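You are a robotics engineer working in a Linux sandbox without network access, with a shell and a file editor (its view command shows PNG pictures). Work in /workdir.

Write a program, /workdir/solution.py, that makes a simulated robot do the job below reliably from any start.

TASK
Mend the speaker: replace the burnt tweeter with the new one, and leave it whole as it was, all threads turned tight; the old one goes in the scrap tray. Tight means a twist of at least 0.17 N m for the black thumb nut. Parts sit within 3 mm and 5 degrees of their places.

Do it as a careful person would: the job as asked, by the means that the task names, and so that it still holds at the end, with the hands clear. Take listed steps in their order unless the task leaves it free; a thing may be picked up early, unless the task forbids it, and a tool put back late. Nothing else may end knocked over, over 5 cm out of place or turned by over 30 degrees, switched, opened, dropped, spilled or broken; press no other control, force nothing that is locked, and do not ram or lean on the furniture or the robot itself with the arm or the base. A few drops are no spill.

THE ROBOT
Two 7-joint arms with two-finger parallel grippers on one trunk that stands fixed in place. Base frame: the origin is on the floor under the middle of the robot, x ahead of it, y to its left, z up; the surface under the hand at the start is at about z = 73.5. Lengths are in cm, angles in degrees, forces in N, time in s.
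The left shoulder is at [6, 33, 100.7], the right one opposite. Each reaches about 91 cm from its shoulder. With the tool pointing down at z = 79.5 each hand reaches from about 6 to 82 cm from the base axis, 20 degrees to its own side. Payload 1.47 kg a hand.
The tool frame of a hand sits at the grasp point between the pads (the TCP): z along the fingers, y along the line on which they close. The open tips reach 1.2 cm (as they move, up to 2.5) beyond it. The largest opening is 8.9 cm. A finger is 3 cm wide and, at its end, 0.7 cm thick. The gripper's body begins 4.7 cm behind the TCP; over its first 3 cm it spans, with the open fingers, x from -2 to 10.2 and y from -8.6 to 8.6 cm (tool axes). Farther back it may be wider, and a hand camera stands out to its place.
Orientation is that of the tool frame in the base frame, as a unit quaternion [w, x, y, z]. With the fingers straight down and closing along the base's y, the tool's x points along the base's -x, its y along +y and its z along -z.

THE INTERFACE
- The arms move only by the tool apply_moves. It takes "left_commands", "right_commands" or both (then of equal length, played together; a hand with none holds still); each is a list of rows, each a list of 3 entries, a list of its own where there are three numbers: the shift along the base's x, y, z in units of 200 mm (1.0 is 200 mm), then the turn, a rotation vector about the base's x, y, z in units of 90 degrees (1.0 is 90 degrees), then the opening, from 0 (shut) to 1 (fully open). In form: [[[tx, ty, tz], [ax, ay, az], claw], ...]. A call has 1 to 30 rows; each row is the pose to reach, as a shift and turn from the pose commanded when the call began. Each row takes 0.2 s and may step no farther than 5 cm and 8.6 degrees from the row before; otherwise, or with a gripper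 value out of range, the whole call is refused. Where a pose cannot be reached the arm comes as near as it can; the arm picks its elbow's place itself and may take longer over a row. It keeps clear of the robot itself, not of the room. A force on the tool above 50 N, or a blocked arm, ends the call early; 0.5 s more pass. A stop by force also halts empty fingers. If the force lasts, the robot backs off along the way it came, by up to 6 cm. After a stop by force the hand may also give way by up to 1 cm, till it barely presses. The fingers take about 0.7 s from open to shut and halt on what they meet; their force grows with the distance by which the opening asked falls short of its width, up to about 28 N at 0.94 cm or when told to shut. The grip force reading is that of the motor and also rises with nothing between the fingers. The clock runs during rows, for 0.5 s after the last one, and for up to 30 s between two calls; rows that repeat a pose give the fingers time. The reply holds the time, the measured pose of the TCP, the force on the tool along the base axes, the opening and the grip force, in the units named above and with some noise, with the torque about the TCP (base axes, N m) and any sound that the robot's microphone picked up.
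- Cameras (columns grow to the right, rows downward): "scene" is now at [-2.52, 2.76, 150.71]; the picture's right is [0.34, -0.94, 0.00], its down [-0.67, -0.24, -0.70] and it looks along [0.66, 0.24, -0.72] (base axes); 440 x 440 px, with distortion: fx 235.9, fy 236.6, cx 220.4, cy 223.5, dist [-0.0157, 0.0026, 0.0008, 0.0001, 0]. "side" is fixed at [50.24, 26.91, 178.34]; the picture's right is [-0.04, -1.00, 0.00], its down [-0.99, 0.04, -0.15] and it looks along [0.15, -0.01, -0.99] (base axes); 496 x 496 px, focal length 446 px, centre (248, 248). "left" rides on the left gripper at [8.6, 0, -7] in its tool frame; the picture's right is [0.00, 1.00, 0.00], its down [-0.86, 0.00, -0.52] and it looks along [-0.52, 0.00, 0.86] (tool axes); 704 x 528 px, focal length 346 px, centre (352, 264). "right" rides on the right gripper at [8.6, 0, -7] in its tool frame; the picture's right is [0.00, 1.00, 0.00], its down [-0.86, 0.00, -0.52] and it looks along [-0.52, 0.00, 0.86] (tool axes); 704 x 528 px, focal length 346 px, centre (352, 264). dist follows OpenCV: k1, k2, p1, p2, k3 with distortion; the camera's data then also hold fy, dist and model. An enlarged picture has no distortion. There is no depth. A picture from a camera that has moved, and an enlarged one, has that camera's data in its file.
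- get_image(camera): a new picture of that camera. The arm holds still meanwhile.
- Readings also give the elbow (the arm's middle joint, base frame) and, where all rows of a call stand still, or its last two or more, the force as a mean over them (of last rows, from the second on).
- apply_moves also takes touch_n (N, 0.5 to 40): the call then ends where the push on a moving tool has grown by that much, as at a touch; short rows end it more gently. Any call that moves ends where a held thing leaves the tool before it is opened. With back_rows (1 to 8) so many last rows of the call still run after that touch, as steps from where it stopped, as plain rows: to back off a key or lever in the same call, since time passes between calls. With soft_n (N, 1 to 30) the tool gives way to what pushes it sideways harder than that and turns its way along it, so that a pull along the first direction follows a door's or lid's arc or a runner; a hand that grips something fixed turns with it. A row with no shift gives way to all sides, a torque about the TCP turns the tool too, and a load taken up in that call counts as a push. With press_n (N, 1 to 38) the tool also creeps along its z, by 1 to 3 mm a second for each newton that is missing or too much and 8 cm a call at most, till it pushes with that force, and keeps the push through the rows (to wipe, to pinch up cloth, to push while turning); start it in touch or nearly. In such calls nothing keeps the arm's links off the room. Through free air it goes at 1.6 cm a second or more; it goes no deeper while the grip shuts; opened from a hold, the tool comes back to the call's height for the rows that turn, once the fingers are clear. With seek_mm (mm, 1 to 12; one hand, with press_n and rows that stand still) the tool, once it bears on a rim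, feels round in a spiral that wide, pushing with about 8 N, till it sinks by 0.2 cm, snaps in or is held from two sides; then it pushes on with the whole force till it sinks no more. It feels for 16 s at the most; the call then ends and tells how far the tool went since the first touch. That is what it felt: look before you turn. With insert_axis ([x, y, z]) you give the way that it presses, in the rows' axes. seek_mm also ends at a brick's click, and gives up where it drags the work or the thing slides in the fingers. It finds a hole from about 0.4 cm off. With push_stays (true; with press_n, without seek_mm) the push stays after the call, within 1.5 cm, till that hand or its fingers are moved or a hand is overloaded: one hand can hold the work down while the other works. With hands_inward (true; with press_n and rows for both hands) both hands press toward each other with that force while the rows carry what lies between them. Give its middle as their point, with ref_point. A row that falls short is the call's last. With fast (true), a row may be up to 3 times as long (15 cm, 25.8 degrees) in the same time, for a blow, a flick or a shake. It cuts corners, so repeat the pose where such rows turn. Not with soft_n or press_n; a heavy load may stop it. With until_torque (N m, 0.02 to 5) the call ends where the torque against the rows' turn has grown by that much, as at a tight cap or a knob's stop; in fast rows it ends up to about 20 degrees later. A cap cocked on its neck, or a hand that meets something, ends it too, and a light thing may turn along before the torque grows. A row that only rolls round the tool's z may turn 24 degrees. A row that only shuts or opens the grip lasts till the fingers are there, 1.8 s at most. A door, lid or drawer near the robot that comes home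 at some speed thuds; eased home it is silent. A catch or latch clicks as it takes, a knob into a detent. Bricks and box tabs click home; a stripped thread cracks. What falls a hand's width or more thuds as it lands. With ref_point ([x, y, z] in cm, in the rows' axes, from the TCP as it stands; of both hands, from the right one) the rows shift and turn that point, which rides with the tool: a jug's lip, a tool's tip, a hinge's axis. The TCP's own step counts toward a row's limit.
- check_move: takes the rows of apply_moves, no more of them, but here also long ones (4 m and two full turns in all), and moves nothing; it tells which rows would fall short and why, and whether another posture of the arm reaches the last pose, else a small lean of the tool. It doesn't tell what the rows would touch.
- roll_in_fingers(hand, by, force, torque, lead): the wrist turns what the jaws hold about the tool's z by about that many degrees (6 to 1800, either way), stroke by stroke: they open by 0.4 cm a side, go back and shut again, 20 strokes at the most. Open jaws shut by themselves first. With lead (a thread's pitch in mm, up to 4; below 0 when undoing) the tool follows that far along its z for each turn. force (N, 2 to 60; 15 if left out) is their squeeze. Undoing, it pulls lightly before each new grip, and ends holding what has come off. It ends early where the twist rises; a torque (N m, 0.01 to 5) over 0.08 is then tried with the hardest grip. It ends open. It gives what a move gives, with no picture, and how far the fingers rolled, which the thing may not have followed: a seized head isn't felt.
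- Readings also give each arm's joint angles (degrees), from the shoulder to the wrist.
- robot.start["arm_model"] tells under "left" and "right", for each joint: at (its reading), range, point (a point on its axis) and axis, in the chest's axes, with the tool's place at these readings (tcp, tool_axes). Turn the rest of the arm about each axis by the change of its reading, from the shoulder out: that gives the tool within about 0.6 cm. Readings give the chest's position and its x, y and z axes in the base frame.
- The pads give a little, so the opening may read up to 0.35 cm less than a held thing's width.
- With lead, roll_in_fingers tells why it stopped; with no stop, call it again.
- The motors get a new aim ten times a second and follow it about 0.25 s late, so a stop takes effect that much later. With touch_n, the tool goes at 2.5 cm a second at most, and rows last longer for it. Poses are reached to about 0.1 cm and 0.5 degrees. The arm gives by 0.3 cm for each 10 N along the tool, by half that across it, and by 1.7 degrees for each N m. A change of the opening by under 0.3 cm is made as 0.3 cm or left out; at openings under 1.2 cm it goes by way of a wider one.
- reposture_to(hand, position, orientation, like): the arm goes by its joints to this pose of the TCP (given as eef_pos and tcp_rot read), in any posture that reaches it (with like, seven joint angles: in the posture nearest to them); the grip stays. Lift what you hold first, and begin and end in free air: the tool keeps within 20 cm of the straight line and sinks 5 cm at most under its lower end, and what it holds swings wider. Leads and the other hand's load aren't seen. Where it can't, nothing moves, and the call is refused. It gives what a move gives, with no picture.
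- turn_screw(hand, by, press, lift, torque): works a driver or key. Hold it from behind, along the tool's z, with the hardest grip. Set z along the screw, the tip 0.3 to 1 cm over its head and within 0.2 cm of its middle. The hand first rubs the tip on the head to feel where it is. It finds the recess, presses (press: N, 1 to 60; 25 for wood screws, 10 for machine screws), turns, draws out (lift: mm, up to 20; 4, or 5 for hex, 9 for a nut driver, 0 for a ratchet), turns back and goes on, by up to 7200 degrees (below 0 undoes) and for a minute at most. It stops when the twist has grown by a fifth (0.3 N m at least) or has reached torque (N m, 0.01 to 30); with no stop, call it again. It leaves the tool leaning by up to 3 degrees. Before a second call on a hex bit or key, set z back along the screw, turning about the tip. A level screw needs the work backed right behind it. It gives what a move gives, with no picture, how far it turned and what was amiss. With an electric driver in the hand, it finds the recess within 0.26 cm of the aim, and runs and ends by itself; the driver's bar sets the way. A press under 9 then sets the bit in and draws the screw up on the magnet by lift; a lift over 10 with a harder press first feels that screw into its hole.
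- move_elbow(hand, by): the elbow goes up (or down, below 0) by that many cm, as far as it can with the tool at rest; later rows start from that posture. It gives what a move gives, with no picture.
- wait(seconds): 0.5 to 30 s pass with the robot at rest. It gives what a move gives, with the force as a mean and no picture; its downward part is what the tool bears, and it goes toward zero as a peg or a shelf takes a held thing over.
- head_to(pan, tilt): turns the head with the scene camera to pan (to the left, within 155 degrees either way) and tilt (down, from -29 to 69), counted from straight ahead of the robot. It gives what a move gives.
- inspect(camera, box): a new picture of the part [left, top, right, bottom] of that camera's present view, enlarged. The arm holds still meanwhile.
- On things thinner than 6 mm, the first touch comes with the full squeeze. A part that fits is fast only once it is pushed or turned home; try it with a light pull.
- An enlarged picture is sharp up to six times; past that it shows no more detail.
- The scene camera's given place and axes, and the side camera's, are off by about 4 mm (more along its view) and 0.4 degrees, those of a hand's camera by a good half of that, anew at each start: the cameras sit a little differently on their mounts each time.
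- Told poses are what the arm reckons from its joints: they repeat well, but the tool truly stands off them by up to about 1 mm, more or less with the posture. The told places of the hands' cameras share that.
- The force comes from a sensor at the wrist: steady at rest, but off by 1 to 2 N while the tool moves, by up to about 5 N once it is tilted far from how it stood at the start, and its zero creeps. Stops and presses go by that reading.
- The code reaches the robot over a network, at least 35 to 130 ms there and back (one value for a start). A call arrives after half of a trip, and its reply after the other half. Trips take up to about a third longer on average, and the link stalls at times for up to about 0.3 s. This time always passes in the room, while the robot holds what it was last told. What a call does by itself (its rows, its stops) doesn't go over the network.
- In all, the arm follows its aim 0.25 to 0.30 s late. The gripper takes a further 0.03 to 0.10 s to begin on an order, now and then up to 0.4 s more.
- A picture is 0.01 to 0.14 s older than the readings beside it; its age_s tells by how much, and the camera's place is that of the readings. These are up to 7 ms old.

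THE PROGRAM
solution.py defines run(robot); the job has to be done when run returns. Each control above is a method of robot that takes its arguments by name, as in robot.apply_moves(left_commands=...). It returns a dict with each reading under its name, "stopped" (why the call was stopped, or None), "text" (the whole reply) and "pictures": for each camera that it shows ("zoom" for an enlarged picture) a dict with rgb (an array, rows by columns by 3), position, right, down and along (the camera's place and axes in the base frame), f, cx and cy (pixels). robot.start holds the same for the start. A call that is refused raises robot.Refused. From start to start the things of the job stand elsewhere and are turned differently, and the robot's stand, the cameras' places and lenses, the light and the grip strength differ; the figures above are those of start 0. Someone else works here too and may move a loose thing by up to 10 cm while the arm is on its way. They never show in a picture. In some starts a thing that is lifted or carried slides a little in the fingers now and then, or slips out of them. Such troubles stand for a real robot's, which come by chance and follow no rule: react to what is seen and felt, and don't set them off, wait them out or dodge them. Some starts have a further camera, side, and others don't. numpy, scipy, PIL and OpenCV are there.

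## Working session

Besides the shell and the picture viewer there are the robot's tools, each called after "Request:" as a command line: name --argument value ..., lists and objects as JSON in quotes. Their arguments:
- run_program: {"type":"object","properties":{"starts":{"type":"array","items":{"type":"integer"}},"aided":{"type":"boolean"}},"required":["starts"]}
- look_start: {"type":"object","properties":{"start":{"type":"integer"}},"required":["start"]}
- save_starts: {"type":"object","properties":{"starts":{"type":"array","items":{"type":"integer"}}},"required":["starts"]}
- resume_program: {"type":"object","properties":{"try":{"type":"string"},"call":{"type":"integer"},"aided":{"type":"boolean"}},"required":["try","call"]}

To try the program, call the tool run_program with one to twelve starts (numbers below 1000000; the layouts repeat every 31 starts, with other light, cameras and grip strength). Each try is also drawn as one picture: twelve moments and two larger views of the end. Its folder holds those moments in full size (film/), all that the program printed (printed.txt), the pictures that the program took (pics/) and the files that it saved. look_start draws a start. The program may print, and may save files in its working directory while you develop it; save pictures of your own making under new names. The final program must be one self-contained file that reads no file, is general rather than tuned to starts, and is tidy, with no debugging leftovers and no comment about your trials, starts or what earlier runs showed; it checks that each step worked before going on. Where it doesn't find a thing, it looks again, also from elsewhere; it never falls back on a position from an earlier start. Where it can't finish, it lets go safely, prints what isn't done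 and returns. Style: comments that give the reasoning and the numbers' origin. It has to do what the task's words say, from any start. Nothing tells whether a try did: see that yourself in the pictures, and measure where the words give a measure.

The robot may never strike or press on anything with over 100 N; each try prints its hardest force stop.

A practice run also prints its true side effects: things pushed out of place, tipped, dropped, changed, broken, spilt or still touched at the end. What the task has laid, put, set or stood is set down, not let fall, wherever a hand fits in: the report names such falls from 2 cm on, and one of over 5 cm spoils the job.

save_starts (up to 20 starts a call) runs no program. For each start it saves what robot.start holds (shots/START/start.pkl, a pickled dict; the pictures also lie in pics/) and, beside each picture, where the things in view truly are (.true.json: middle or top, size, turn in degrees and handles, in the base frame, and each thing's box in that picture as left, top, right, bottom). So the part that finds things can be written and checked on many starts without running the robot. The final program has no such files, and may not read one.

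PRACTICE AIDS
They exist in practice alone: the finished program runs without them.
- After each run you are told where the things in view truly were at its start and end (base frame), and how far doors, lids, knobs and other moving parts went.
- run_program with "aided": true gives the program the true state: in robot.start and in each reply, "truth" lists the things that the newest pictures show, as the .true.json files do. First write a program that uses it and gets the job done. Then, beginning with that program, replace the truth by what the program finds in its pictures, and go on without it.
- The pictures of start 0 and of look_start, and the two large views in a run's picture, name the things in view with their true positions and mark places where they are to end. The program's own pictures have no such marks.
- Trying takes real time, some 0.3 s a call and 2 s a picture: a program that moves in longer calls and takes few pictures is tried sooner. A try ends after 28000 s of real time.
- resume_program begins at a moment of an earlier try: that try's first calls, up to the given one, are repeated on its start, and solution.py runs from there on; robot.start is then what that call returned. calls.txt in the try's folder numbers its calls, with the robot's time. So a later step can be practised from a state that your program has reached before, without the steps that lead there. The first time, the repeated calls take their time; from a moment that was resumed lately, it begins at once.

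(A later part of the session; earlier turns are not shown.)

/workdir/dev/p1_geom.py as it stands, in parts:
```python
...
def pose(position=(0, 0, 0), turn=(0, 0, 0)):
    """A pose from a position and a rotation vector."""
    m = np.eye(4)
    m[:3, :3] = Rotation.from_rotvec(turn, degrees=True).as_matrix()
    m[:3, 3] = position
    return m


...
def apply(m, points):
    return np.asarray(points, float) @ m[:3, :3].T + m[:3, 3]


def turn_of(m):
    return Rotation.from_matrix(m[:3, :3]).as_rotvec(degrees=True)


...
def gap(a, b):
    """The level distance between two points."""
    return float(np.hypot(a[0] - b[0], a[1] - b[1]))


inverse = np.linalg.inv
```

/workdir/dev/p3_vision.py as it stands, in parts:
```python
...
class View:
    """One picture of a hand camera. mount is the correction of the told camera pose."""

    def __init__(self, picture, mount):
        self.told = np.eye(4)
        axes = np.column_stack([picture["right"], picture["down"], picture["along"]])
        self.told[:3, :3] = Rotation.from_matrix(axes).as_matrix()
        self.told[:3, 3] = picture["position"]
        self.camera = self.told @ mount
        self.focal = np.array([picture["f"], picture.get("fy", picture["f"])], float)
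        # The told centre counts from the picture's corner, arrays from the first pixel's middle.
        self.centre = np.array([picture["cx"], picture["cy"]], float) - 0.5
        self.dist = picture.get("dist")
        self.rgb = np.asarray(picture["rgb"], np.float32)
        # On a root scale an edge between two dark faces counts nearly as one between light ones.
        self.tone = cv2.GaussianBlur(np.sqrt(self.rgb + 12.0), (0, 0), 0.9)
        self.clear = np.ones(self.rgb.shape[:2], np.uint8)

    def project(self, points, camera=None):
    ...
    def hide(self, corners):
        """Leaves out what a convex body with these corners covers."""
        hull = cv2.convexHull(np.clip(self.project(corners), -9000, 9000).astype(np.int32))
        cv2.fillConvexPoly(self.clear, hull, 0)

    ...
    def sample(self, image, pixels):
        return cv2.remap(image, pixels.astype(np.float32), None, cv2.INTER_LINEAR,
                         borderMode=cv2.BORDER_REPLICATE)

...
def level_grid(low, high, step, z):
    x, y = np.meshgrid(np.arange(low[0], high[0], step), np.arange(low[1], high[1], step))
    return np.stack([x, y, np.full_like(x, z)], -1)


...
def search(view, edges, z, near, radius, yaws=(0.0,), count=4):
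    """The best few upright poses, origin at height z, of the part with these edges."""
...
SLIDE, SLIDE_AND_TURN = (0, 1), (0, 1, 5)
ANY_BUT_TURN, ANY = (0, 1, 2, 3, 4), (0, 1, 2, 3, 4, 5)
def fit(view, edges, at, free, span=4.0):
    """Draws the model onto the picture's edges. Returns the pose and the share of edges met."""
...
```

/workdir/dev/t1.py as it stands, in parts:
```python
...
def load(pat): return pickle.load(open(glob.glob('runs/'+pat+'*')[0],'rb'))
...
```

```bash
cd /workdir; python - <<'E'
import json,glob,numpy as np,pickle
for s in range(40):
    T={}
    for f in glob.glob(f'shots/{s}/pics/*.true.json'):
        d=json.load(open(f)); d=d if isinstance(d,list) else [x for v in d.values() if isinstance(v,list) for x in v]
        for t in d:
            if isinstance(t,dict) and 'centre' in t: T[(t['name'],tuple(t['centre']))]=t
    g=lambda n:[t for (k,_),t in T.items() if k==n]
    L=lambda c:float(np.hypot(c[0]-6,c[1]-33)); Rr=lambda c:float(np.hypot(c[0]-6,c[1]+33))
    print(s,[(t['centre'][:2],t['yaw']) for t in g('cherry wall speaker')],'nutD',[round(L(t['centre']),1) for t in g('black thumb nut')],'new',[(t['centre'][:2],round(L(t['centre'])),round(Rr(t['centre']))) for t in g('new tweeter')],'tray',[t['centre'][:2] for t in g('scrap tray')])
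st=pickle.load(open('shots/0/start.pkl','rb')); print(st['arm_model']['left']); print([ (k,type(v)) for k,v in st.items()])
for s in range(12):
    st=pickle.load(open(f'shots/{s}/start.pkl','rb')); print(st['left_eef_pos'],st['right_eef_pos'],st['chest position'],st['chest axes'][0],st['pictures']['left']['f'],st['pictures']['left'].get('dist'))
E
tail -5 runs/011_start30/calls.txt
```

```text
0 [([67.3, 26.4], -111.0)] nutD [59.5, 67.9] new [([66.0, 2.5], 67, 70)] tray [[66.0, 49.5]]
1 [([67.3, 21.6], -40.0)] nutD [54.2, 59.1] new [([57.4, 1.5], 60, 62)] tray [[66.0, 44.5]]
2 [([72.6, 22.5], -62.0)] nutD [59.9, 67.5] new [([68.9, 0.4], 71, 71)] tray [[71.0, 44.5]]
3 [([69.0, 7.8], -74.0)] nutD [60.1, 67.7] new [([53.5, -1.3], 59, 57)] tray [[66.0, 39.5]]
4 [([65.8, 16.5], -64.0)] nutD [54.2, 61.5] new [([67.8, -4.2], 72, 68)] tray [[66.0, 39.5]]
5 [([73.2, 12.6], -91.0)] nutD [64.2, 73.1] new [([63.5, -11.6], 73, 61)] tray []
6 [([71.0, 20.6], -84.0)] nutD [60.1, 68.9] new [([59.7, 1.7], 62, 64)] tray [[66.0, 44.5]]
7 [([65.8, 5.5], -102.0)] nutD [60.2, 69.1] new [([57.1, -19.5], 73, 53)] tray []
8 [([70.2, 15.0], -144.0)] nutD [67.9, 74.4] new [([73.7, -14.7], 83, 70)] tray []
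9 [([65.0, 1.2], -117.0)] nutD [62.7, 71.7] new [([58.5, -19.0], 74, 54)] tray [[66.0, 39.5]]
10 [([70.9, 27.3], -54.0)] nutD [57.4, 64.5] new [([58.6, 0.9], 62, 63)] tray [[66.0, 49.5]]
11 [([71.6, 18.5], -46.0)] nutD [59.1, 64.5] new [([78.8, -3.6], 81, 79)] tray [[71.0, 44.5]]
12 [([74.6, 19.6], -64.0)] nutD [62.3, 69.9] new [([75.2, -2.3], 78, 76)] tray [[71.0, 44.5]]
13 [([71.4, 14.5], -108.0)] nutD [64.2, 73.1] new [([69.8, -15.8], 80, 66)] tray [[66.0, 39.5]]
14 [([69.0, 14.0], -99.0)] nutD [60.7, 69.7] new [([65.3, -11.6], 74, 63)] tray [[66.0, 39.5]]
15 [([73.6, 16.2], -58.0)] nutD [61.7, 68.3] new [([62.8, -14.3], 74, 60)] tray []
16 [([66.2, 15.9], -128.0)] nutD [61.4, 69.4] new [([67.4, -4.3], 72, 68)] tray []
17 [([72.9, 13.7], -78.0)] nutD [62.6, 70.9] new [([56.7, 2.9], 59, 62)] tray [[66.0, 39.5]]
18 [([67.8, 11.9], -97.0)] nutD [59.8, 68.8] new [([51.2, 11.5], 50, 63)] tray []
19 [([65.6, 8.4], -85.0)] nutD [57.5, 65.7] new [([77.9, -19.3], 89, 73)] tray [[66.0, 39.5]]
20 [([68.9, 12.8], -81.0)] nutD [59.1, 67.5] new [([61.7, -17.5], 75, 58)] tray [[66.0, 39.5]]
21 [([69.7, 15.9], -93.0)] nutD [60.4, 69.4] new [([60.6, -9.0], 69, 60)] tray []
22 [([69.9, 18.3], -151.0)] nutD [68.1, 73.6] new [([67.4, -12.4], 76, 65)] tray [[66.0, 39.5]]
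23 [([74.2, 13.5], -60.0)] nutD [62.9, 69.6] new [([68.1, -9.4], 75, 66)] tray []
24 [([68.9, 5.5], -98.0)] nutD [62.7, 71.6] new [([72.7, -13.5], 81, 69)] tray []
25 [([71.5, 11.5], -88.0)] nutD [62.6, 71.3] new [([80.0, -11.8], 87, 77)] tray [[66.0, 39.5]]
26 [([67.8, 10.9], -100.0)] nutD [60.4, 69.3] new [([59.1, -13.3], 70, 57)] tray [[66.0, 39.5]]
27 [([68.1, 15.8], -126.0)] nutD [63.2, 71.3] new [([60.8, -7.4], 68, 60)] tray []
28 [([71.9, 23.9], -72.0)] nutD [59.6, 68.1] new [([76.5, -1.0], 78, 77)] tray []
29 [([70.3, 16.8], -107.0)] nutD [62.6, 71.5] new [([67.0, -9.2], 74, 65)] tray [[66.0, 39.5]]
30 [([74.5, 15.0], -104.0)] nutD [66.5, 75.5] new [([55.3, 0.4], 59, 60)] tray [[66.0, 39.5]]
31 [([67.3, 26.4], -111.0)] nutD [59.5, 67.9] new [([66.0, 2.5], 67, 70)] tray [[66.0, 49.5]]
32 [([67.3, 21.6], -40.0)] nutD [54.2, 59.1] new [([57.4, 1.5], 60, 62)] tray [[66.0, 44.5]]
33 [([72.6, 22.5], -62.0)] nutD [59.9, 67.5] new [([68.9, 0.4], 71, 71)] tray [[71.0, 44.5]]
34 [([69.0, 7.8], -74.0)] nutD [60.1, 67.7] new [([53.5, -1.3], 59, 57)] tray [[66.0, 39.5]]
35 [([65.8, 16.5], -64.0)] nutD [54.2, 61.5] new [([67.8, -4.2], 72, 68)] tray [[66.0, 39.5]]
36 [([73.2, 12.7], -91.0)] nutD [64.2, 73.1] new [([63.5, -11.6], 73, 61)] tray []
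37 [([71.0, 20.6], -84.0)] nutD [60.1, 68.9] new [([59.7, 1.7], 62, 64)] tray [[66.0, 44.5]]
38 [([65.8, 5.5], -102.0)] nutD [60.2, 69.1] new [([57.1, -19.6], 73, 53)] tray [[66.0, 39.5]]
39 [([70.2, 15.0], -144.0)] nutD [67.9, 74.4] new [([73.7, -14.7], 83, 70)] tray []
{'at': [-28.9, -5.98, 14.82, 102.87, 1.5, 82.89, 165.61], 'range': [[-175.0, 175.0], [-116.0, 118.0], [-175.0, 175.0], [-3.0, 181.0], [-175.0, 175.0], [-95.0, 178.0], [-175.0, 175.0]], 'point': [[6.0, 33.0, 0.0], [6.0, 33.0, 0.0], [3.33, 31.52, 29.14], [8.4, 32.79, 29.67], [42.3, 41.24, 33.13], [42.3, 41.24, 33.13], [49.67, 43.13, 23.44]], 'axis': [[0.0, 0.0, -1.0], [-0.4833, 0.8755, 0.0], [0.0912, 0.0504, -0.9946], [-0.2444, 0.9693, 0.0267], [-0.9614, -0.2458, 0.1233], [-0.2477, 0.9688, 0.0006], [-0.0003, -0.0007, 1.0]], 'slides': [False, False, False, False, False, False, False], 'tcp': [49.67, 43.14, 8.46], 'tool_axes': [[-1.0, 0.0008, -0.0003], [0.0008, 1.0, 0.0007], [0.0003, 0.0007, -1.0]]}
[('stopped', <class 'NoneType'>), ('text', <class 'str'>), ('clock', <class 'float'>), ('left_eef_pos', <class 'list'>), ('left_tcp_rot', <class 'list'>), ('left_contact_force', <class 'list'>), ('left_ft_torque', <class 'list'>), ('left_width', <class 'float'>), ('left_grip_force', <class 'float'>), ('left_joint angles', <class 'list'>), ('left_elbow', <class 'list'>), ('right_eef_pos', <class 'list'>), ('right_tcp_rot', <class 'list'>), ('right_contact_force', <class 'list'>), ('right_ft_torque', <class 'list'>), ('right_width', <class 'float'>), ('right_grip_force', <class 'float'>), ('right_joint angles', <class 'list'>), ('right_elbow', <class 'list'>), ('chest position', <class 'list'>), ('chest axes', <class 'list'>), ('head pan, tilt', <class 'list'>), ('pictures', <class 'dict'>), ('arm_model', <class 'dict'>)]
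[49.69, 43.12, 109.16] [49.75, 4.99, 102.95] [-0.02, 0.01, 100.69] [1.0, -0.0004, 0.0] 345.6 None
[47.01, 42.26, 109.55] [46.26, 1.5, 109.86] [0.01, 0.01, 100.69] [1.0, -0.0004, 0.0] 345.6 None
[47.02, 43.52, 102.6] [38.74, -5.62, 106.24] [0.01, -0.02, 100.69] [1.0, 0.0, 0.0] 345.6 None
[42.3, 35.54, 104.06] [37.86, -10.02, 107.78] [0.02, 0.0, 100.7] [1.0, -0.0004, 0.0] 345.6 None
[37.6, 33.15, 108.26] [38.69, -5.99, 108.45] [-0.02, -0.01, 100.7] [1.0, 0.0, 0.0] 345.6 None
[38.31, 25.98, 111.4] [45.96, -5.48, 101.39] [-0.0, 0.01, 100.72] [1.0, -0.0004, 0.0] 345.6 None
[47.75, 39.05, 106.23] [53.83, -2.92, 104.89] [-0.0, 0.01, 100.7] [1.0, -0.0004, 0.0] 345.6 None
[37.16, 27.53, 109.95] [45.2, -9.91, 105.33] [0.0, 0.0, 100.7] [1.0, 0.0, 0.0] 345.6 None
[36.17, 28.83, 108.23] [45.31, -9.66, 104.58] [0.0, 0.02, 100.71] [1.0, 0.0, 0.0] 345.6 None
[45.53, 28.07, 104.08] [44.48, -12.75, 101.68] [-0.01, -0.01, 100.69] [1.0, -0.0004, 0.0] 345.6 None
[47.0, 46.63, 111.33] [38.99, 3.38, 107.33] [0.02, 0.01, 100.7] [1.0, -0.0004, 0.0] 345.6 None
[46.7, 40.16, 105.92] [46.25, -1.22, 108.12] [-0.0, 0.0, 100.69] [1.0, 0.0, 0.0] 345.6 None
338 511.1 s apply_moves
339 512.1 s apply_moves
340 512.2 s get_image
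341 513.2 s apply_moves
342 514.9 s apply_moves
```

```bash
cd /workdir; cat > dev/p2_parts.py <<'E'
# ----------------------------------------------------------------------------------------------
# The things on the table. Their sizes were measured on the parts, from several sides.
# ----------------------------------------------------------------------------------------------

TABLE_Z = 73.5
SPEAKER_Z = TABLE_Z + 7.5      # the face that bears the tweeter, the plate and the studs
TRAY_Z = TABLE_Z + 0.4         # the tray's floor
STUD_X, STUD_HEIGHT = 4.5, 2.2  # the studs stand either side of the tweeter's hole
PITCH = 0.1                    # M6 thread
TIGHT = 0.17                   # N m, as the task sets it


def outline(half_x, half_y, corner, z, spacing, centre=(0, 0), foot=False):
    """Points on a level rectangle with round corners: x, y, z, the outward normal, and a flag.

    foot marks the lower edge of a wall, which shows only where the wall faces the camera.
    """
    rows = []
    for quarter, (sx, sy) in enumerate([(1, 1), (-1, 1), (-1, -1), (1, -1)]):
        hub = np.array([sx * (half_x - corner), sy * (half_y - corner)])
        count = max(2, round(np.pi / 2 * corner / spacing))
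        for angle in (quarter + (np.arange(count) + 0.5) / count) * np.pi / 2:
            normal = np.array([np.cos(angle), np.sin(angle)])
            rows.append([*(hub + corner * normal), *normal])
        normal = np.round([-np.sin(quarter * np.pi / 2), np.cos(quarter * np.pi / 2)])
        length = 2 * ((half_y if quarter % 2 else half_x) - corner)
        count = round(length / spacing)
        for way in (np.arange(count) + 0.5) / max(count, 1) * length:
            point = hub + corner * normal + way * np.array([-normal[1], normal[0]])
            rows.append([*point, *normal])
    return np.array([[x + centre[0], y + centre[1], z, nx, ny, 0, foot] for x, y, nx, ny in rows])


def ring(radius, z, spacing, centre=(0, 0), foot=False):
    return outline(radius, radius, radius, z, spacing, centre, foot)


def box_corners(low, high):
    return np.array(list(itertools.product(*zip(low, high))), float)


class Thing:
    """Something known by its edges, with its bounding box (low, high) in its own frame.

    period is the turn after which it looks the same, 0 for a round thing. tint tests the
    colour at the points swatch, where the shape alone doesn't tell which thing it is.
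    """

    def __init__(self, name, edges, low, high, period, swatch=None, tint=None):
        self.name, self.edges, self.period = name, np.vstack(edges), period
        self.low, self.high = np.array(low, float), np.array(high, float)
        self.swatch, self.tint = swatch, tint
        self.at = None  # the pose in which it was last seen or left

    @property
    def place(self):
        return self.at[:3, 3]

    def corners(self, at=None):
        return apply(self.at if at is None else at, box_corners(self.low, self.high))

    def distance(self, points):
        """From points to the box, taken as reaching down to the table; below 0 inside."""
        p = apply(inverse(self.at), points)
        out = np.maximum(self.low - p, p - self.high)
        out[..., 2] = p[..., 2] - self.high[2]
        return np.linalg.norm(np.maximum(out, 0), axis=-1) + np.minimum(out.max(-1), 0)

    def covers(self, point):
        return self.at is not None and self.distance([point[0], point[1], TABLE_Z - 9]) < 0


class Part(Thing):
    """A thing that gets picked up, across its width and with the TCP at grip over its origin.

    grip leaves the finger tips, which reach 2.2 to 2.5 cm beyond the TCP at these widths,
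    0.25 cm over the face that the part rests on. claw opens the fingers by 0.6 to 1 cm a side.
    """

    def __init__(self, *description, grip, claw, **colour):
        super().__init__(*description, **colour)
        self.width, self.grip, self.claw = 2 * self.high[1], grip, claw


def make_speaker():
    """The origin is the middle of the tweeter's hole; x runs along the studs."""
    edges = [outline(7.5, 12.5, 0.6, 0, 0.5, (0, -6.8)), ring(6.0, 0.15, 0.5, (0, -11.8))]
    return Thing("speaker", edges, (-7.5, -19.3, -7.5), (7.5, 5.7, 0.2), 360)


def make_tray():
    return Thing("scrap tray", [outline(6.35, 5.35, 0.95, 2.45, 0.4)], (-6.5, -5.5, 0),
                 (6.5, 5.5, 2.5), 180, swatch=ring(3.5, 1.5, 0.5)[:, :3],
                 tint=lambda red, green, blue: red > 1.4 * max(green, blue))


def make_plate():
    edges = [outline(5.99, 2.78, 1.2, 1.4, 0.3), ring(1.5, 1.07, 0.3),
             ring(0.365, 1.39, 0.2, (STUD_X, 0)), ring(0.365, 1.39, 0.2, (-STUD_X, 0))]
    return Part("face plate", edges, (-6, -2.8, 0), (6, 2.8, 1.4), 180, grip=2.45, claw=0.85)


def make_nut(name):
    edges = [ring(1.13, 1.39, 0.12), ring(0.755, 1.38, 0.12), ring(0.33, 1.28, 0.1)]
    return Part(name, edges, (-1.2, -1.2, 0), (1.2, 1.2, 1.4), 0, grip=2.75, claw=0.44)


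def make_tweeter(name, tint):
    """The origin is under the flange; the magnet hangs 1.8 cm below it."""
    edges = [ring(2.29, 0.88, 0.2), ring(1.345, 1.0, 0.2), ring(2.29, 0.06, 0.3, foot=True)]
    return Part(name, edges, (-2.3, -2.3, -1.8), (2.3, 2.3, 1.4), 0, grip=2.55, claw=0.72,
                swatch=ring(1.85, 1.0, 0.3)[:, :3], tint=tint)


E
sed -i '1i import itertools\n' dev/p1_geom.py
cat > dev/t1.py <<'E'
import sys,pickle,glob,json,time
for f in ['p1_geom','p2_parts','p3_vision']: exec(open(f'dev/{f}.py').read())
np.set_printoptions(precision=3,suppress=True,linewidth=200)
def load(pat): return pickle.load(open(glob.glob('runs/'+pat+'*')[0],'rb'))
def rect(v,at,z,hx,hy,res):
    g=level_grid((-hx,-hy),(hx,hy),res,z); return v.sample(v.rgb,v.project(apply(at,g)))
def draw(v,edges,at,size=300,pad=10):
    p=v.project(apply(at,edges[:,:3])); lo=p.min(0)-pad; hi=p.max(0)+pad; s=size/(hi-lo).max()
    im=cv2.warpAffine(v.rgb,np.array([[s,0,-lo[0]*s],[0,s,-lo[1]*s]]),(size,size),flags=cv2.INTER_CUBIC)
    im=np.clip((np.clip(im,0,255)/255)**0.7*255,0,255).astype(np.uint8)
    for q in (p-lo)*s: cv2.circle(im,(int(round(q[0])),int(round(q[1]))),0,(0,255,0),-1)
    return im
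def sheet(ims,cols,out='pics/a.png'):
    ims=list(ims)
    while len(ims)%cols: ims.append(ims[0]*0)
    cv2.imwrite(out,np.vstack([np.hstack(ims[i:i+cols]) for i in range(0,len(ims),cols)])[...,::-1])
def tool(d):
    h=d['cam']; q=d['last'][h+'_tcp_rot']; m=np.eye(4); m[:3,:3]=Rotation.from_quat([*q[1:],q[0]]).as_matrix(); m[:3,3]=d['last'][h+'_eef_pos']; return m
E
cat > dev/t4.py <<'E'
exec(open('dev/t1.py').read())
# search test on start pictures of the side camera and scene camera
spk=make_speaker(); tray=make_tray(); new=make_tweeter('n',None); plate=make_plate(); nut=make_nut('n')
for s in range(40):
    st=pickle.load(open(f'shots/{s}/start.pkl','rb'))
    for cam in ['side','scene']:
        if cam not in st['pictures']: continue
        d=json.load(open(f'shots/{s}/pics/000_{cam}.true.json')); d=d if isinstance(d,list) else [x for v in d.values() if isinstance(v,list) for x in v]
        v=View(st['pictures'][cam],np.eye(4)); out=[]
        for name,th,z,yaws,free in [('cherry wall speaker',spk,81,np.arange(0,360,4),SLIDE_AND_TURN),('scrap tray',tray,73.5,np.arange(0,180,6),SLIDE_AND_TURN),('new tweeter',new,75.3,[0],SLIDE)]:
            tr=[t for t in d if t.get('name')==name]
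            if not tr: continue
            t0=time.time(); r=[]
            for g in search(v,th.edges,z,(68,15),40,yaws,count=3):
                a,q=fit(v,th.edges,g,free); c=apply(a,(th.low+th.high)/2); r.append((round(q,2),round(gap(c,tr[0]['centre']),1)))
            out.append((name[:5],r,round(time.time()-t0,1)))
        print(s,cam,*out)
E
python dev/t4.py | head -70
```

```text
0 side ('cherr', [(0.99, 0.5), (0.77, 0.5), (0.62, 6.6)], 1.2) ('scrap', [(0.94, 0.5), (0.69, 1.3), (0.62, 29.6)], 1.3) ('new t', [(0.39, 31.4), (0.73, 0.5), (0.51, 32.3)], 0.1)
0 scene ('cherr', [(0.83, 1.4), (0.59, 8.1), (0.6, 22.7)], 1.0) ('scrap', [(0.94, 1.7), (0.86, 2.7), (0.92, 31.5)], 0.3) ('new t', [(0.49, 27.9), (0.74, 1.4), (0.56, 55.1)], 0.1)
1 side ('cherr', [(0.9, 0.7), (0.64, 9.4), (0.71, 0.8)], 1.1) ('scrap', [(0.96, 0.8), (0.92, 1.8), (0.54, 28.9)], 1.1) ('new t', [(0.42, 50.0), (0.64, 70.5), (0.43, 50.0)], 0.1)
1 scene ('cherr', [(0.88, 1.5), (0.67, 28.7), (0.58, 7.5)], 0.5) ('scrap', [(0.94, 1.7), (0.78, 3.9), (0.95, 31.2)], 0.2) ('new t', [(0.68, 63.9), (0.47, 4.2), (0.53, 1.2)], 0.1)
2 side ('cherr', [(0.99, 0.4), (0.77, 0.4), (0.64, 9.7)], 0.9) ('scrap', [(0.97, 0.6), (0.82, 2.2), (0.61, 26.8)], 1.3) ('new t', [(0.37, 29.4), (0.88, 0.3), (0.42, 30.5)], 0.1)
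2 scene ('cherr', [(0.84, 0.1), (0.62, 6.7), (0.52, 19.9)], 0.7) ('scrap', [(0.94, 0.2), (0.71, 30.8), (0.93, 2.7)], 0.2) ('new t', [(0.59, 54.3), (0.54, 0.3), (0.6, 54.3)], 0.1)
3 side ('cherr', [(0.99, 0.2), (0.77, 0.2), (0.48, 9.1)], 1.0) ('scrap', [(0.96, 0.3), (0.65, 1.6), (0.71, 30.5)], 1.2) ('new t', [(0.38, 22.5), (0.82, 0.2), (0.43, 22.7)], 0.1)
3 scene ('cherr', [(0.86, 0.2), (0.56, 9.6), (0.52, 6.5)], 0.8) ('scrap', [(0.94, 0.0), (0.96, 2.4), (0.84, 33.7)], 0.3) ('new t', [(0.68, 58.4), (0.51, 0.4), (0.62, 73.9)], 0.1)
4 side ('cherr', [(0.99, 0.5), (0.77, 0.5), (0.48, 29.5)], 1.1) ('scrap', [(0.95, 0.6), (0.9, 2.4), (0.73, 28.3)], 1.9) ('new t', [(0.44, 27.3), (0.84, 0.6), (0.34, 27.4)], 0.1)
4 scene ('cherr', [(0.92, 0.7), (0.57, 7.5), (0.66, 10.4)], 0.8) ('scrap', [(0.95, 0.7), (0.93, 3.2), (0.98, 32.6)], 0.2) ('new t', [(0.61, 54.5), (0.57, 64.6), (0.42, 28.1)], 0.1)
5 side ('cherr', [(0.99, 0.3), (0.8, 0.3), (0.65, 7.4)], 1.0) ('new t', [(0.46, 33.0), (0.75, 0.3), (0.47, 33.9)], 0.1)
5 scene ('cherr', [(0.81, 0.1), (0.64, 46.1), (0.56, 30.9)], 0.7) ('new t', [(0.57, 3.3), (0.58, 73.3), (0.5, 57.1)], 0.1)
6 side ('cherr', [(0.99, 0.5), (0.79, 0.5), (0.6, 10.3)], 0.9) ('scrap', [(0.99, 0.7), (0.58, 17.1), (0.52, 32.8)], 0.9) ('new t', [(0.77, 0.5), (0.5, 27.1), (0.75, 0.5)], 0.1)
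6 scene ('cherr', [(0.85, 0.4), (0.57, 7.0), (0.44, 21.1)], 0.8) ('scrap', [(0.95, 0.7), (0.92, 1.8), (0.66, 28.1)], 0.2) ('new t', [(0.51, 2.9), (0.64, 0.5), (0.47, 30.5)], 0.1)
7 side ('cherr', [(0.99, 0.6), (0.77, 0.6), (0.63, 10.6)], 1.0) ('new t', [(0.45, 34.2), (0.79, 0.6), (0.41, 33.7)], 0.1)
7 scene ('cherr', [(0.89, 0.5), (0.46, 7.6), (0.74, 7.5)], 0.7) ('new t', [(0.51, 2.6), (0.7, 69.0), (0.63, 51.4)], 0.1)
8 side ('cherr', [(0.95, 0.2), (0.78, 0.2), (0.42, 10.0)], 1.2) ('new t', [(0.72, 0.0), (0.35, 33.3), (0.44, 33.8)], 0.1)
8 scene ('cherr', [(0.89, 0.3), (0.64, 9.5), (0.74, 7.2)], 0.6) ('new t', [(0.76, 0.9), (0.53, 56.8), (0.71, 32.8)], 0.1)
9 side ('cherr', [(0.99, 0.3), (0.82, 0.3), (0.64, 7.4)], 1.2) ('scrap', [(0.69, 22.1), (0.66, 0.3), (0.83, 25.4)], 0.3) ('new t', [(0.7, 0.3), (0.55, 27.9), (0.5, 83.4)], 0.1)
9 scene ('cherr', [(0.92, 0.7), (0.54, 7.0), (0.64, 4.9)], 0.9) ('scrap', [(0.95, 2.1), (0.94, 0.6), (0.88, 1.5)], 0.2) ('new t', [(0.71, 0.9), (0.54, 2.9), (0.64, 59.7)], 0.1)
10 side ('cherr', [(0.99, 0.4), (0.8, 0.4), (0.64, 10.4)], 1.0) ('scrap', [(0.98, 0.5), (0.88, 1.2), (0.57, 31.0)], 0.3) ('new t', [(0.8, 0.6), (0.55, 32.5), (0.79, 0.6)], 0.1)
10 scene ('cherr', [(0.56, 27.3), (0.56, 21.5), (0.62, 42.7)], 0.6) ('scrap', [(0.95, 0.3), (0.93, 2.9), (0.92, 33.5)], 0.3) ('new t', [(0.56, 3.3), (0.63, 69.2), (0.68, 0.4)], 0.2)
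11 side ('cherr', [(0.99, 0.4), (0.79, 0.4), (0.49, 9.4)], 0.9) ('scrap', [(0.96, 0.3), (0.71, 0.8), (0.63, 31.3)], 0.9) ('new t', [(0.59, 30.1), (0.73, 0.4), (0.73, 0.4)], 0.1)
11 scene ('cherr', [(0.88, 0.9), (0.59, 5.8), (0.66, 8.8)], 0.8) ('scrap', [(0.94, 1.1), (0.94, 2.2), (0.73, 25.8)], 0.2) ('new t', [(0.73, 21.8), (0.51, 4.1), (0.6, 32.0)], 0.1)
12 side ('cherr', [(0.99, 0.1), (0.65, 10.0), (0.78, 0.1)], 1.0) ('scrap', [(0.99, 0.2), (0.85, 1.4), (0.93, 29.9)], 1.4) ('new t', [(0.73, 0.2), (0.48, 27.7), (0.46, 28.2)], 0.1)
12 scene ('cherr', [(0.88, 0.3), (0.52, 6.4), (0.6, 6.3)], 0.7) ('scrap', [(0.95, 0.4), (0.91, 32.9), (0.91, 2.9)], 0.3) ('new t', [(0.57, 55.9), (0.59, 40.7), (0.64, 30.8)], 0.1)
13 side ('cherr', [(0.99, 0.6), (0.79, 0.6), (0.66, 7.5)], 1.0) ('scrap', [(0.69, 32.6), (0.83, 30.2), (0.71, 0.5)], 1.1) ('new t', [(0.32, 37.0), (0.78, 0.7), (0.78, 0.7)], 0.1)
13 scene ('cherr', [(0.85, 0.9), (0.73, 6.2), (0.54, 22.0)], 0.6) ('scrap', [(0.96, 0.8), (0.74, 2.9), (0.91, 31.2)], 0.2) ('new t', [(0.54, 57.7), (0.69, 73.2), (0.58, 68.7)], 0.1)
14 side ('cherr', [(0.99, 0.2), (0.7, 7.3), (0.79, 0.2)], 1.1) ('scrap', [(0.89, 0.4), (0.77, 1.8), (0.59, 27.3)], 1.3) ('new t', [(0.47, 32.9), (0.7, 0.1), (0.46, 33.5)], 0.1)
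14 scene ('cherr', [(0.9, 1.4), (0.7, 35.5), (0.62, 17.1)], 0.5) ('scrap', [(0.95, 1.7), (0.94, 4.0), (0.91, 28.1)], 0.2) ('new t', [(0.69, 66.8), (0.67, 1.9), (0.64, 4.5)], 0.1)
15 side ('cherr', [(0.99, 0.4), (0.84, 0.4), (0.64, 7.0)], 0.9) ('new t', [(0.51, 37.3), (0.77, 0.6), (0.77, 0.6)], 0.1)
15 scene ('cherr', [(0.84, 0.9), (0.48, 6.3), (0.65, 20.8)], 0.6) ('new t', [(0.56, 1.1), (0.55, 3.9), (0.48, 25.2)], 0.1)
16 side ('cherr', [(0.99, 0.4), (0.8, 0.4), (0.65, 9.7)], 1.0) ('new t', [(0.72, 0.5), (0.46, 25.5), (0.72, 0.5)], 0.1)
16 scene ('cherr', [(0.81, 0.7), (0.56, 9.1), (0.74, 0.6)], 0.6) ('new t', [(0.46, 44.9), (0.47, 3.3), (0.54, 23.0)], 0.1)
17 side ('cherr', [(0.99, 0.3), (0.81, 0.3), (0.61, 10.0)], 1.1) ('scrap', [(0.99, 0.4), (0.9, 1.6), (0.61, 28.8)], 1.0) ('new t', [(0.74, 0.2), (0.5, 23.7), (0.74, 0.2)], 0.1)
17 scene ('cherr', [(0.92, 0.5), (0.64, 7.1), (0.6, 25.2)], 0.4) ('scrap', [(0.95, 33.4), (0.62, 33.5), (0.73, 32.8)], 0.2) ('new t', [(0.49, 2.9), (0.52, 0.9), (0.59, 57.2)], 0.1)
18 side ('cherr', [(0.99, 0.2), (0.67, 7.1), (0.78, 0.2)], 0.9) ('new t', [(0.89, 0.1), (0.36, 21.3), (0.9, 0.1)], 0.1)
18 scene ('cherr', [(0.91, 1.1), (0.63, 8.1), (0.6, 10.4)], 0.6) ('new t', [(0.58, 0.8), (0.65, 47.7), (0.64, 56.3)], 0.1)
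19 side ('cherr', [(0.99, 1.1), (0.78, 1.0), (0.71, 6.1)], 0.9) ('scrap', [(0.97, 0.9), (0.87, 2.8), (0.95, 3.3)], 1.1) ('new t', [(0.75, 1.4), (0.52, 26.9), (0.45, 63.7)], 0.1)
19 scene ('cherr', [(0.86, 0.4), (0.48, 7.0), (0.41, 26.7)], 0.6) ('scrap', [(0.94, 0.3), (0.92, 2.3), (0.72, 26.1)], 0.2) ('new t', [(0.53, 50.4), (0.5, 34.6), (0.49, 37.1)], 0.1)
20 side ('cherr', [(0.99, 0.2), (0.63, 10.0), (0.77, 0.2)], 1.0) ('scrap', [(0.96, 0.2), (0.77, 1.9), (0.64, 29.8)], 1.3) ('new t', [(0.31, 38.8), (0.37, 38.3), (0.43, 39.8)], 0.1)
20 scene ('cherr', [(0.79, 0.4), (0.69, 46.3), (0.6, 23.8)], 0.7) ('scrap', [(0.78, 33.2), (0.98, 33.7), (0.96, 34.9)], 0.2) ('new t', [(0.65, 35.5), (0.61, 3.4), (0.72, 0.6)], 0.1)
21 side ('cherr', [(0.99, 0.3), (0.76, 0.3), (0.53, 28.5)], 1.2) ('new t', [(0.44, 34.0), (0.7, 0.4), (0.49, 34.0)], 0.1)
21 scene ('cherr', [(0.91, 0.7), (0.54, 7.7), (0.63, 21.6)], 0.9) ('new t', [(0.49, 57.7), (0.64, 1.0), (0.69, 72.9)], 0.1)
22 side ('cherr', [(0.99, 0.7), (0.37, 9.6), (0.79, 0.7)], 1.2) ('scrap', [(0.99, 0.7), (0.71, 1.9), (0.79, 31.6)], 1.4) ('new t', [(0.77, 0.8), (0.43, 35.4), (0.76, 0.8)], 0.1)
22 scene ('cherr', [(0.87, 1.1), (0.62, 10.2), (0.64, 25.5)], 0.6) ('scrap', [(0.95, 1.0), (0.85, 3.2), (0.94, 33.9)], 0.2) ('new t', [(0.68, 64.7), (0.5, 37.7), (0.5, 47.3)], 0.1)
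23 side ('cherr', [(0.99, 0.7), (0.8, 0.7), (0.67, 9.7)], 1.0) ('new t', [(0.5, 29.5), (0.69, 0.6), (0.49, 30.1)], 0.1)
23 scene ('cherr', [(0.89, 0.4), (0.55, 6.4), (0.64, 6.8)], 0.6) ('new t', [(0.48, 3.3), (0.34, 41.9), (0.72, 31.6)], 0.1)
24 side ('cherr', [(0.99, 0.3), (0.76, 0.3), (0.65, 6.8)], 1.1) ('new t', [(0.67, 0.3), (0.46, 24.8), (0.7, 0.3)], 0.1)
24 scene ('cherr', [(0.93, 0.6), (0.48, 8.2), (0.64, 6.9)], 0.9) ('new t', [(0.63, 47.2), (0.67, 26.2), (0.44, 21.3)], 0.1)
25 side ('cherr', [(0.99, 0.3), (0.78, 0.3), (0.44, 34.3)], 1.2) ('scrap', [(0.99, 0.3), (0.73, 1.7), (0.74, 1.3)], 1.4) ('new t', [(0.4, 31.8), (0.76, 0.3), (0.5, 32.7)], 0.1)
25 scene ('cherr', [(0.85, 0.5), (0.54, 7.4), (0.53, 42.2)], 0.9) ('scrap', [(0.81, 2.4), (0.72, 27.9), (0.75, 28.8)], 0.3) ('new t', [(0.49, 26.8), (0.67, 32.6), (0.42, 26.0)], 0.1)
26 side ('cherr', [(0.99, 0.4), (0.35, 9.1), (0.81, 0.4)], 0.9) ('scrap', [(0.93, 0.4), (0.85, 1.4), (0.86, 1.1)], 1.2) ('new t', [(0.34, 34.3), (0.8, 0.4), (0.43, 35.5)], 0.1)
26 scene ('cherr', [(0.85, 0.1), (0.62, 34.7), (0.66, 50.6)], 0.7) ('scrap', [(0.86, 32.7), (0.93, 0.3), (0.8, 2.2)], 0.2) ('new t', [(0.5, 2.6), (0.7, 75.1), (0.5, 0.3)], 0.1)
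27 side ('cherr', [(0.92, 0.5), (0.8, 0.5), (0.57, 9.6)], 1.9) ('new t', [(0.45, 33.0), (0.76, 0.4), (0.4, 31.6)], 0.1)
27 scene ('cherr', [(0.87, 0.5), (0.43, 9.2), (0.72, 50.7)], 1.4) ('new t', [(0.65, 45.7), (0.58, 2.7), (0.57, 0.6)], 0.2)
28 side ('cherr', [(0.99, 0.2), (0.78, 0.2), (0.54, 33.3)], 1.2) ('new t', [(0.67, 0.1), (0.55, 31.1), (0.44, 31.7)], 0.1)
28 scene ('cherr', [(0.87, 0.9), (0.67, 6.7), (0.48, 8.8)], 0.7) ('new t', [(0.47, 22.2), (0.51, 46.9), (0.74, 26.6)], 0.1)
29 side ('cherr', [(0.99, 0.5), (0.77, 0.5), (0.65, 7.0)], 1.3) ('scrap', [(0.98, 0.6), (0.74, 1.0), (0.65, 30.0)], 1.1) ('new t', [(0.71, 0.5), (0.41, 32.7), (0.71, 0.5)], 0.1)
29 scene ('cherr', [(0.78, 1.4), (0.62, 29.5), (0.66, 29.4)], 0.6) ('scrap', [(0.96, 1.5), (0.96, 30.8), (0.72, 3.6)], 0.2) ('new t', [(0.41, 4.1), (0.73, 32.1), (0.61, 66.6)], 0.1)
30 side ('cherr', [(0.99, 0.2), (0.77, 0.2), (0.65, 9.9)], 1.0) ('scrap', [(0.95, 0.1), (0.89, 1.5), (0.73, 31.5)], 1.6) ('new t', [(0.46, 31.1), (0.83, 0.2), (0.4, 32.2)], 0.2)
30 scene ('cherr', [(0.69, 40.0), (0.63, 24.1), (0.5, 21.8)], 0.7) ('scrap', [(0.78, 37.0), (0.86, 1.1), (0.88, 1.6)], 0.2) ('new t', [(0.85, 39.9), (0.65, 61.7), (0.49, 2.5)], 0.1)
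31 side ('cherr', [(0.99, 0.2), (0.78, 0.2), (0.52, 30.1)], 1.0) ('scrap', [(0.91, 0.3), (0.68, 1.5), (0.6, 27.6)], 1.2) ('new t', [(0.37, 30.7), (0.76, 0.2), (0.38, 30.7)], 0.1)
31 scene ('cherr', [(0.88, 0.1), (0.6, 24.6), (0.5, 9.4)], 0.6) ('scrap', [(0.94, 0.1), (0.95, 2.5), (0.92, 31.2)], 0.2) ('new t', [(0.78, 0.5), (0.62, 3.4), (0.66, 57.1)], 0.1)
32 side ('cherr', [(0.94, 0.1), (0.74, 0.1), (0.5, 8.8)], 1.2) ('scrap', [(0.95, 0.3), (0.74, 1.7), (0.62, 28.3)], 1.1) ('new t', [(0.36, 26.2), (0.75, 0.1), (0.39, 26.6)], 0.1)
32 scene ('cherr', [(0.89, 0.5), (0.63, 6.7), (0.55, 30.2)], 0.9) ('scrap', [(0.96, 0.7), (0.92, 31.9), (0.87, 2.8)], 0.3) ('new t', [(0.71, 28.2), (0.75, 0.1), (0.48, 3.3)], 0.1)
33 side ('cherr', [(0.99, 0.5), (0.78, 0.5), (0.46, 8.7)], 1.1) ('scrap', [(0.99, 0.3), (0.68, 1.3), (0.63, 28.7)], 1.2) ('new t', [(0.44, 28.5), (0.73, 0.6), (0.57, 28.6)], 0.1)
33 scene ('cherr', [(0.9, 0.7), (0.62, 5.8), (0.55, 22.5)], 0.6) ('scrap', [(0.75, 30.9), (0.91, 0.7), (0.96, 2.2)], 0.2) ('new t', [(0.63, 55.4), (0.51, 0.9), (0.51, 38.8)], 0.1)
34 side ('cherr', [(0.98, 0.5), (0.8, 0.5), (0.62, 9.6)], 1.2) ('scrap', [(0.95, 0.5), (0.94, 1.2), (0.54, 31.6)], 1.2) ('new t', [(0.7, 0.6), (0.7, 0.6), (0.53, 72.1)], 0.1)
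34 scene ('cherr', [(0.75, 1.2), (0.51, 7.0), (0.64, 10.9)], 0.8) ('scrap', [(0.91, 0.7), (0.94, 1.5), (0.81, 35.1)], 0.2) ('new t', [(0.57, 60.0), (0.54, 1.3), (0.54, 2.4)], 0.1)
```

```bash
cd /workdir; python - <<'E'
import re
s=open('dev/p3_vision.py').read()
s=s.replace('''    def __init__(self, picture, mount):
''','''    def __init__(self, picture, mount, shrink=1.0):
''').replace('''        self.focal = np.array([picture["f"], picture.get("fy", picture["f"])], float)
        # The told centre counts from the picture's corner, arrays from the first pixel's middle.
        self.centre = np.array([picture["cx"], picture["cy"]], float) - 0.5
        self.dist = picture.get("dist")
        self.rgb = np.asarray(picture["rgb"], np.float32)
''','''        full = np.asarray(picture["rgb"], np.float32)
        size = np.array(full.shape[1::-1])
        self.rgb = cv2.resize(full, np.round(size / shrink).astype(int),
                              interpolation=cv2.INTER_AREA)
        scale = self.rgb.shape[1::-1] / size
        self.focal = scale * [picture["f"], picture.get("fy", picture["f"])]
        # The told centre counts from the picture's corner, arrays from the first pixel's middle.
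        self.centre = scale * [picture["cx"], picture["cy"]] - 0.5
        self.dist = picture.get("dist")
''')
open('dev/p3_vision.py','w').write(s)
E
cat > dev/t5.py <<'E'
exec(open('dev/t1.py').read())
mount,spk=pickle.load(open('dev/cal30.pkl','rb'))
new=make_tweeter('n',None); plate=make_plate(); nut=make_nut('n')
def tip(w): return np.interp(w,[0,2.4,4.4,6.2,8.9],[2.41,2.51,2.36,2.06,1.22])
def fingers(w):
    out=[]
    for s in (-1,1):
        t=tip(w)
        out.append(box_corners((-1.55,s*(w/2-0.03),t-4.6),(1.55,s*(w/2+0.95),t+.08)))
        out.append(np.vstack([box_corners((-1.9,s*(w/2+0.1),t-3.2),(1.9,s*(w/2+2.0),t-4.5)),box_corners((-2,s*max(w/2-1.2,1),-4.7),(2,s*(w/2+4),-4.7))]))
    return out
ims=[];big=[]
for pat,part in [('010*/p002',nut),('010*/p003',nut),('010*/p004',nut),('010*/p005',nut),('010*/p011',nut),('010*/p013',nut),('011*/p001',nut),('011*/p002',nut),('011*/p003',nut),
   ('010*/p021',new),('010*/p022',new),('010*/p023',new),('009*/p031',new),('009*/p032',new),('010*/p035',plate),('010*/p036',plate),('010*/p037',plate),('009*/p024',plate),('009*/p025',plate),('009*/p026',plate)]:
    d=load(pat); f=d['pic']['f']; v=View(d['pic'],mount,max(1,f/800)); T=tool(d)
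    for c in fingers(d['last']['left_width']): v.hide(apply(T,c))
    held=pose((0,0,part.grip),(180,0,0))
    a,q=fit(v,part.edges,T@held,ANY if part.period else ANY_BUT_TURN,6)
    a2,q2=fit(v,part.edges,T@held,SLIDE_AND_TURN if part.period else SLIDE,6)
    e=inverse(T@held)@a; e2=inverse(T@held)@a2
    print(pat,d['tag'],v.rgb.shape,e[:3,3],turn_of(e),round(q,2),'|',e2[:3,3],round(q2,2))
    ims.append(draw(v,part.edges,a))
sheet(ims,5)
for pat in ['010*/p004','010*/p006','010*/p019','010*/p022','010*/p033','009*/p008']:
    d=load(pat); v=View(d['pic'],mount); T=tool(d)
    for c in fingers(d['last']['left_width']): v.hide(apply(T,c))
    im=v.rgb.copy(); im[...,1]+=50*(1-v.clear); big.append(np.clip(im,0,255).astype(np.uint8)[200:,100:600])
sheet(big,3,'pics/b.png')
E
python dev/t5.py
```

```text
010*/p002 nutheld (528, 704, 3) [-0.086  0.058  0.04 ] [-0.268  0.161  0.007] 0.83 | [-0.128  0.063  0.   ] 0.81
010*/p003 nutheldz (243, 324, 3) [-0.917 -0.088 -0.627] [-3.63   8.047  0.005] 0.33 | [-0.026 -0.044  0.   ] 0.23
010*/p004 nutheld (528, 704, 3) [-0.121  0.043  0.026] [-0.248  0.493  0.005] 0.9 | [-0.135  0.048  0.   ] 0.89
010*/p005 nutheldz (243, 324, 3) [ 0.033 -0.073  0.031] [-1.566 -0.471 -0.002] 0.23 | [-0.006 -0.044  0.   ] 0.22
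010*/p011 nutheldz (243, 324, 3) [-0.044  0.053 -0.07 ] [-1.673  0.042 -0.003] 0.93 | [ 0.025  0.097 -0.   ] 0.75
010*/p013 nutheldz (243, 324, 3) [-0.038  0.068 -0.069] [-1.647 -0.18   0.006] 0.92 | [0.024 0.109 0.   ] 0.71
011*/p001 nutheld (528, 704, 3) [-0.029  0.079 -0.031] [-0.014  0.498  0.   ] 0.88 | [0.014 0.08  0.   ] 0.89
011*/p002 nutheld (528, 704, 3) [0.092 0.046 0.033] [ 0.196 -1.103  0.001] 0.78 | [ 0.029  0.043 -0.   ] 0.8
011*/p003 nutheldz (312, 417, 3) [ 0.012  0.064 -0.001] [ 0.072 -0.365 -0.   ] 0.82 | [0.002 0.063 0.   ] 0.84
010*/p021 newheld (528, 704, 3) [-0.023  0.06  -0.014] [0.019 0.594 0.   ] 0.89 | [0.001 0.061 0.   ] 0.84
010*/p022 newheld (528, 704, 3) [-0.077  0.082 -0.059] [0.115 0.831 0.   ] 0.89 | [-0.012  0.08   0.   ] 0.88
010*/p023 newheld (528, 704, 3) [ 0.031  0.146 -0.013] [0.446 0.181 0.   ] 0.9 | [0.046 0.14  0.   ] 0.9
009*/p031 burntheld (528, 704, 3) [0.044 0.096 0.068] [-0.022  0.718 -0.001] 0.89 | [0.015 0.095 0.   ] 0.7
009*/p032 burntheld (528, 704, 3) [0.049 0.072 0.108] [0.001 0.466 0.   ] 0.9 | [-0.018  0.074  0.   ] 0.65
010*/p035 plateheld (528, 704, 3) [ 0.016  0.074 -0.087] [-0.123  0.272 -0.625] 0.92 | [0.07  0.089 0.   ] 0.77
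010*/p036 plateheld (528, 704, 3) [ 0.03   0.079 -0.097] [-0.257  0.327 -0.6  ] 0.89 | [0.09  0.099 0.   ] 0.76
010*/p037 plateheld (528, 704, 3) [ 0.008  0.07  -0.088] [-0.075  0.156 -0.535] 0.92 | [0.082 0.081 0.   ] 0.63
009*/p024 plateheld (528, 704, 3) [0.048 0.082 0.058] [ 0.231  0.266 -0.4  ] 0.81 | [0.039 0.063 0.   ] 0.56
009*/p025 plateheld (528, 704, 3) [0.052 0.096 0.019] [ 0.146  0.237 -0.381] 0.78 | [0.052 0.092 0.   ] 0.74
009*/p026 plateheld (528, 704, 3) [ 0.093  0.052 -0.007] [ 0.249  0.291 -0.38 ] 0.78 | [0.107 0.047 0.   ] 0.73
```

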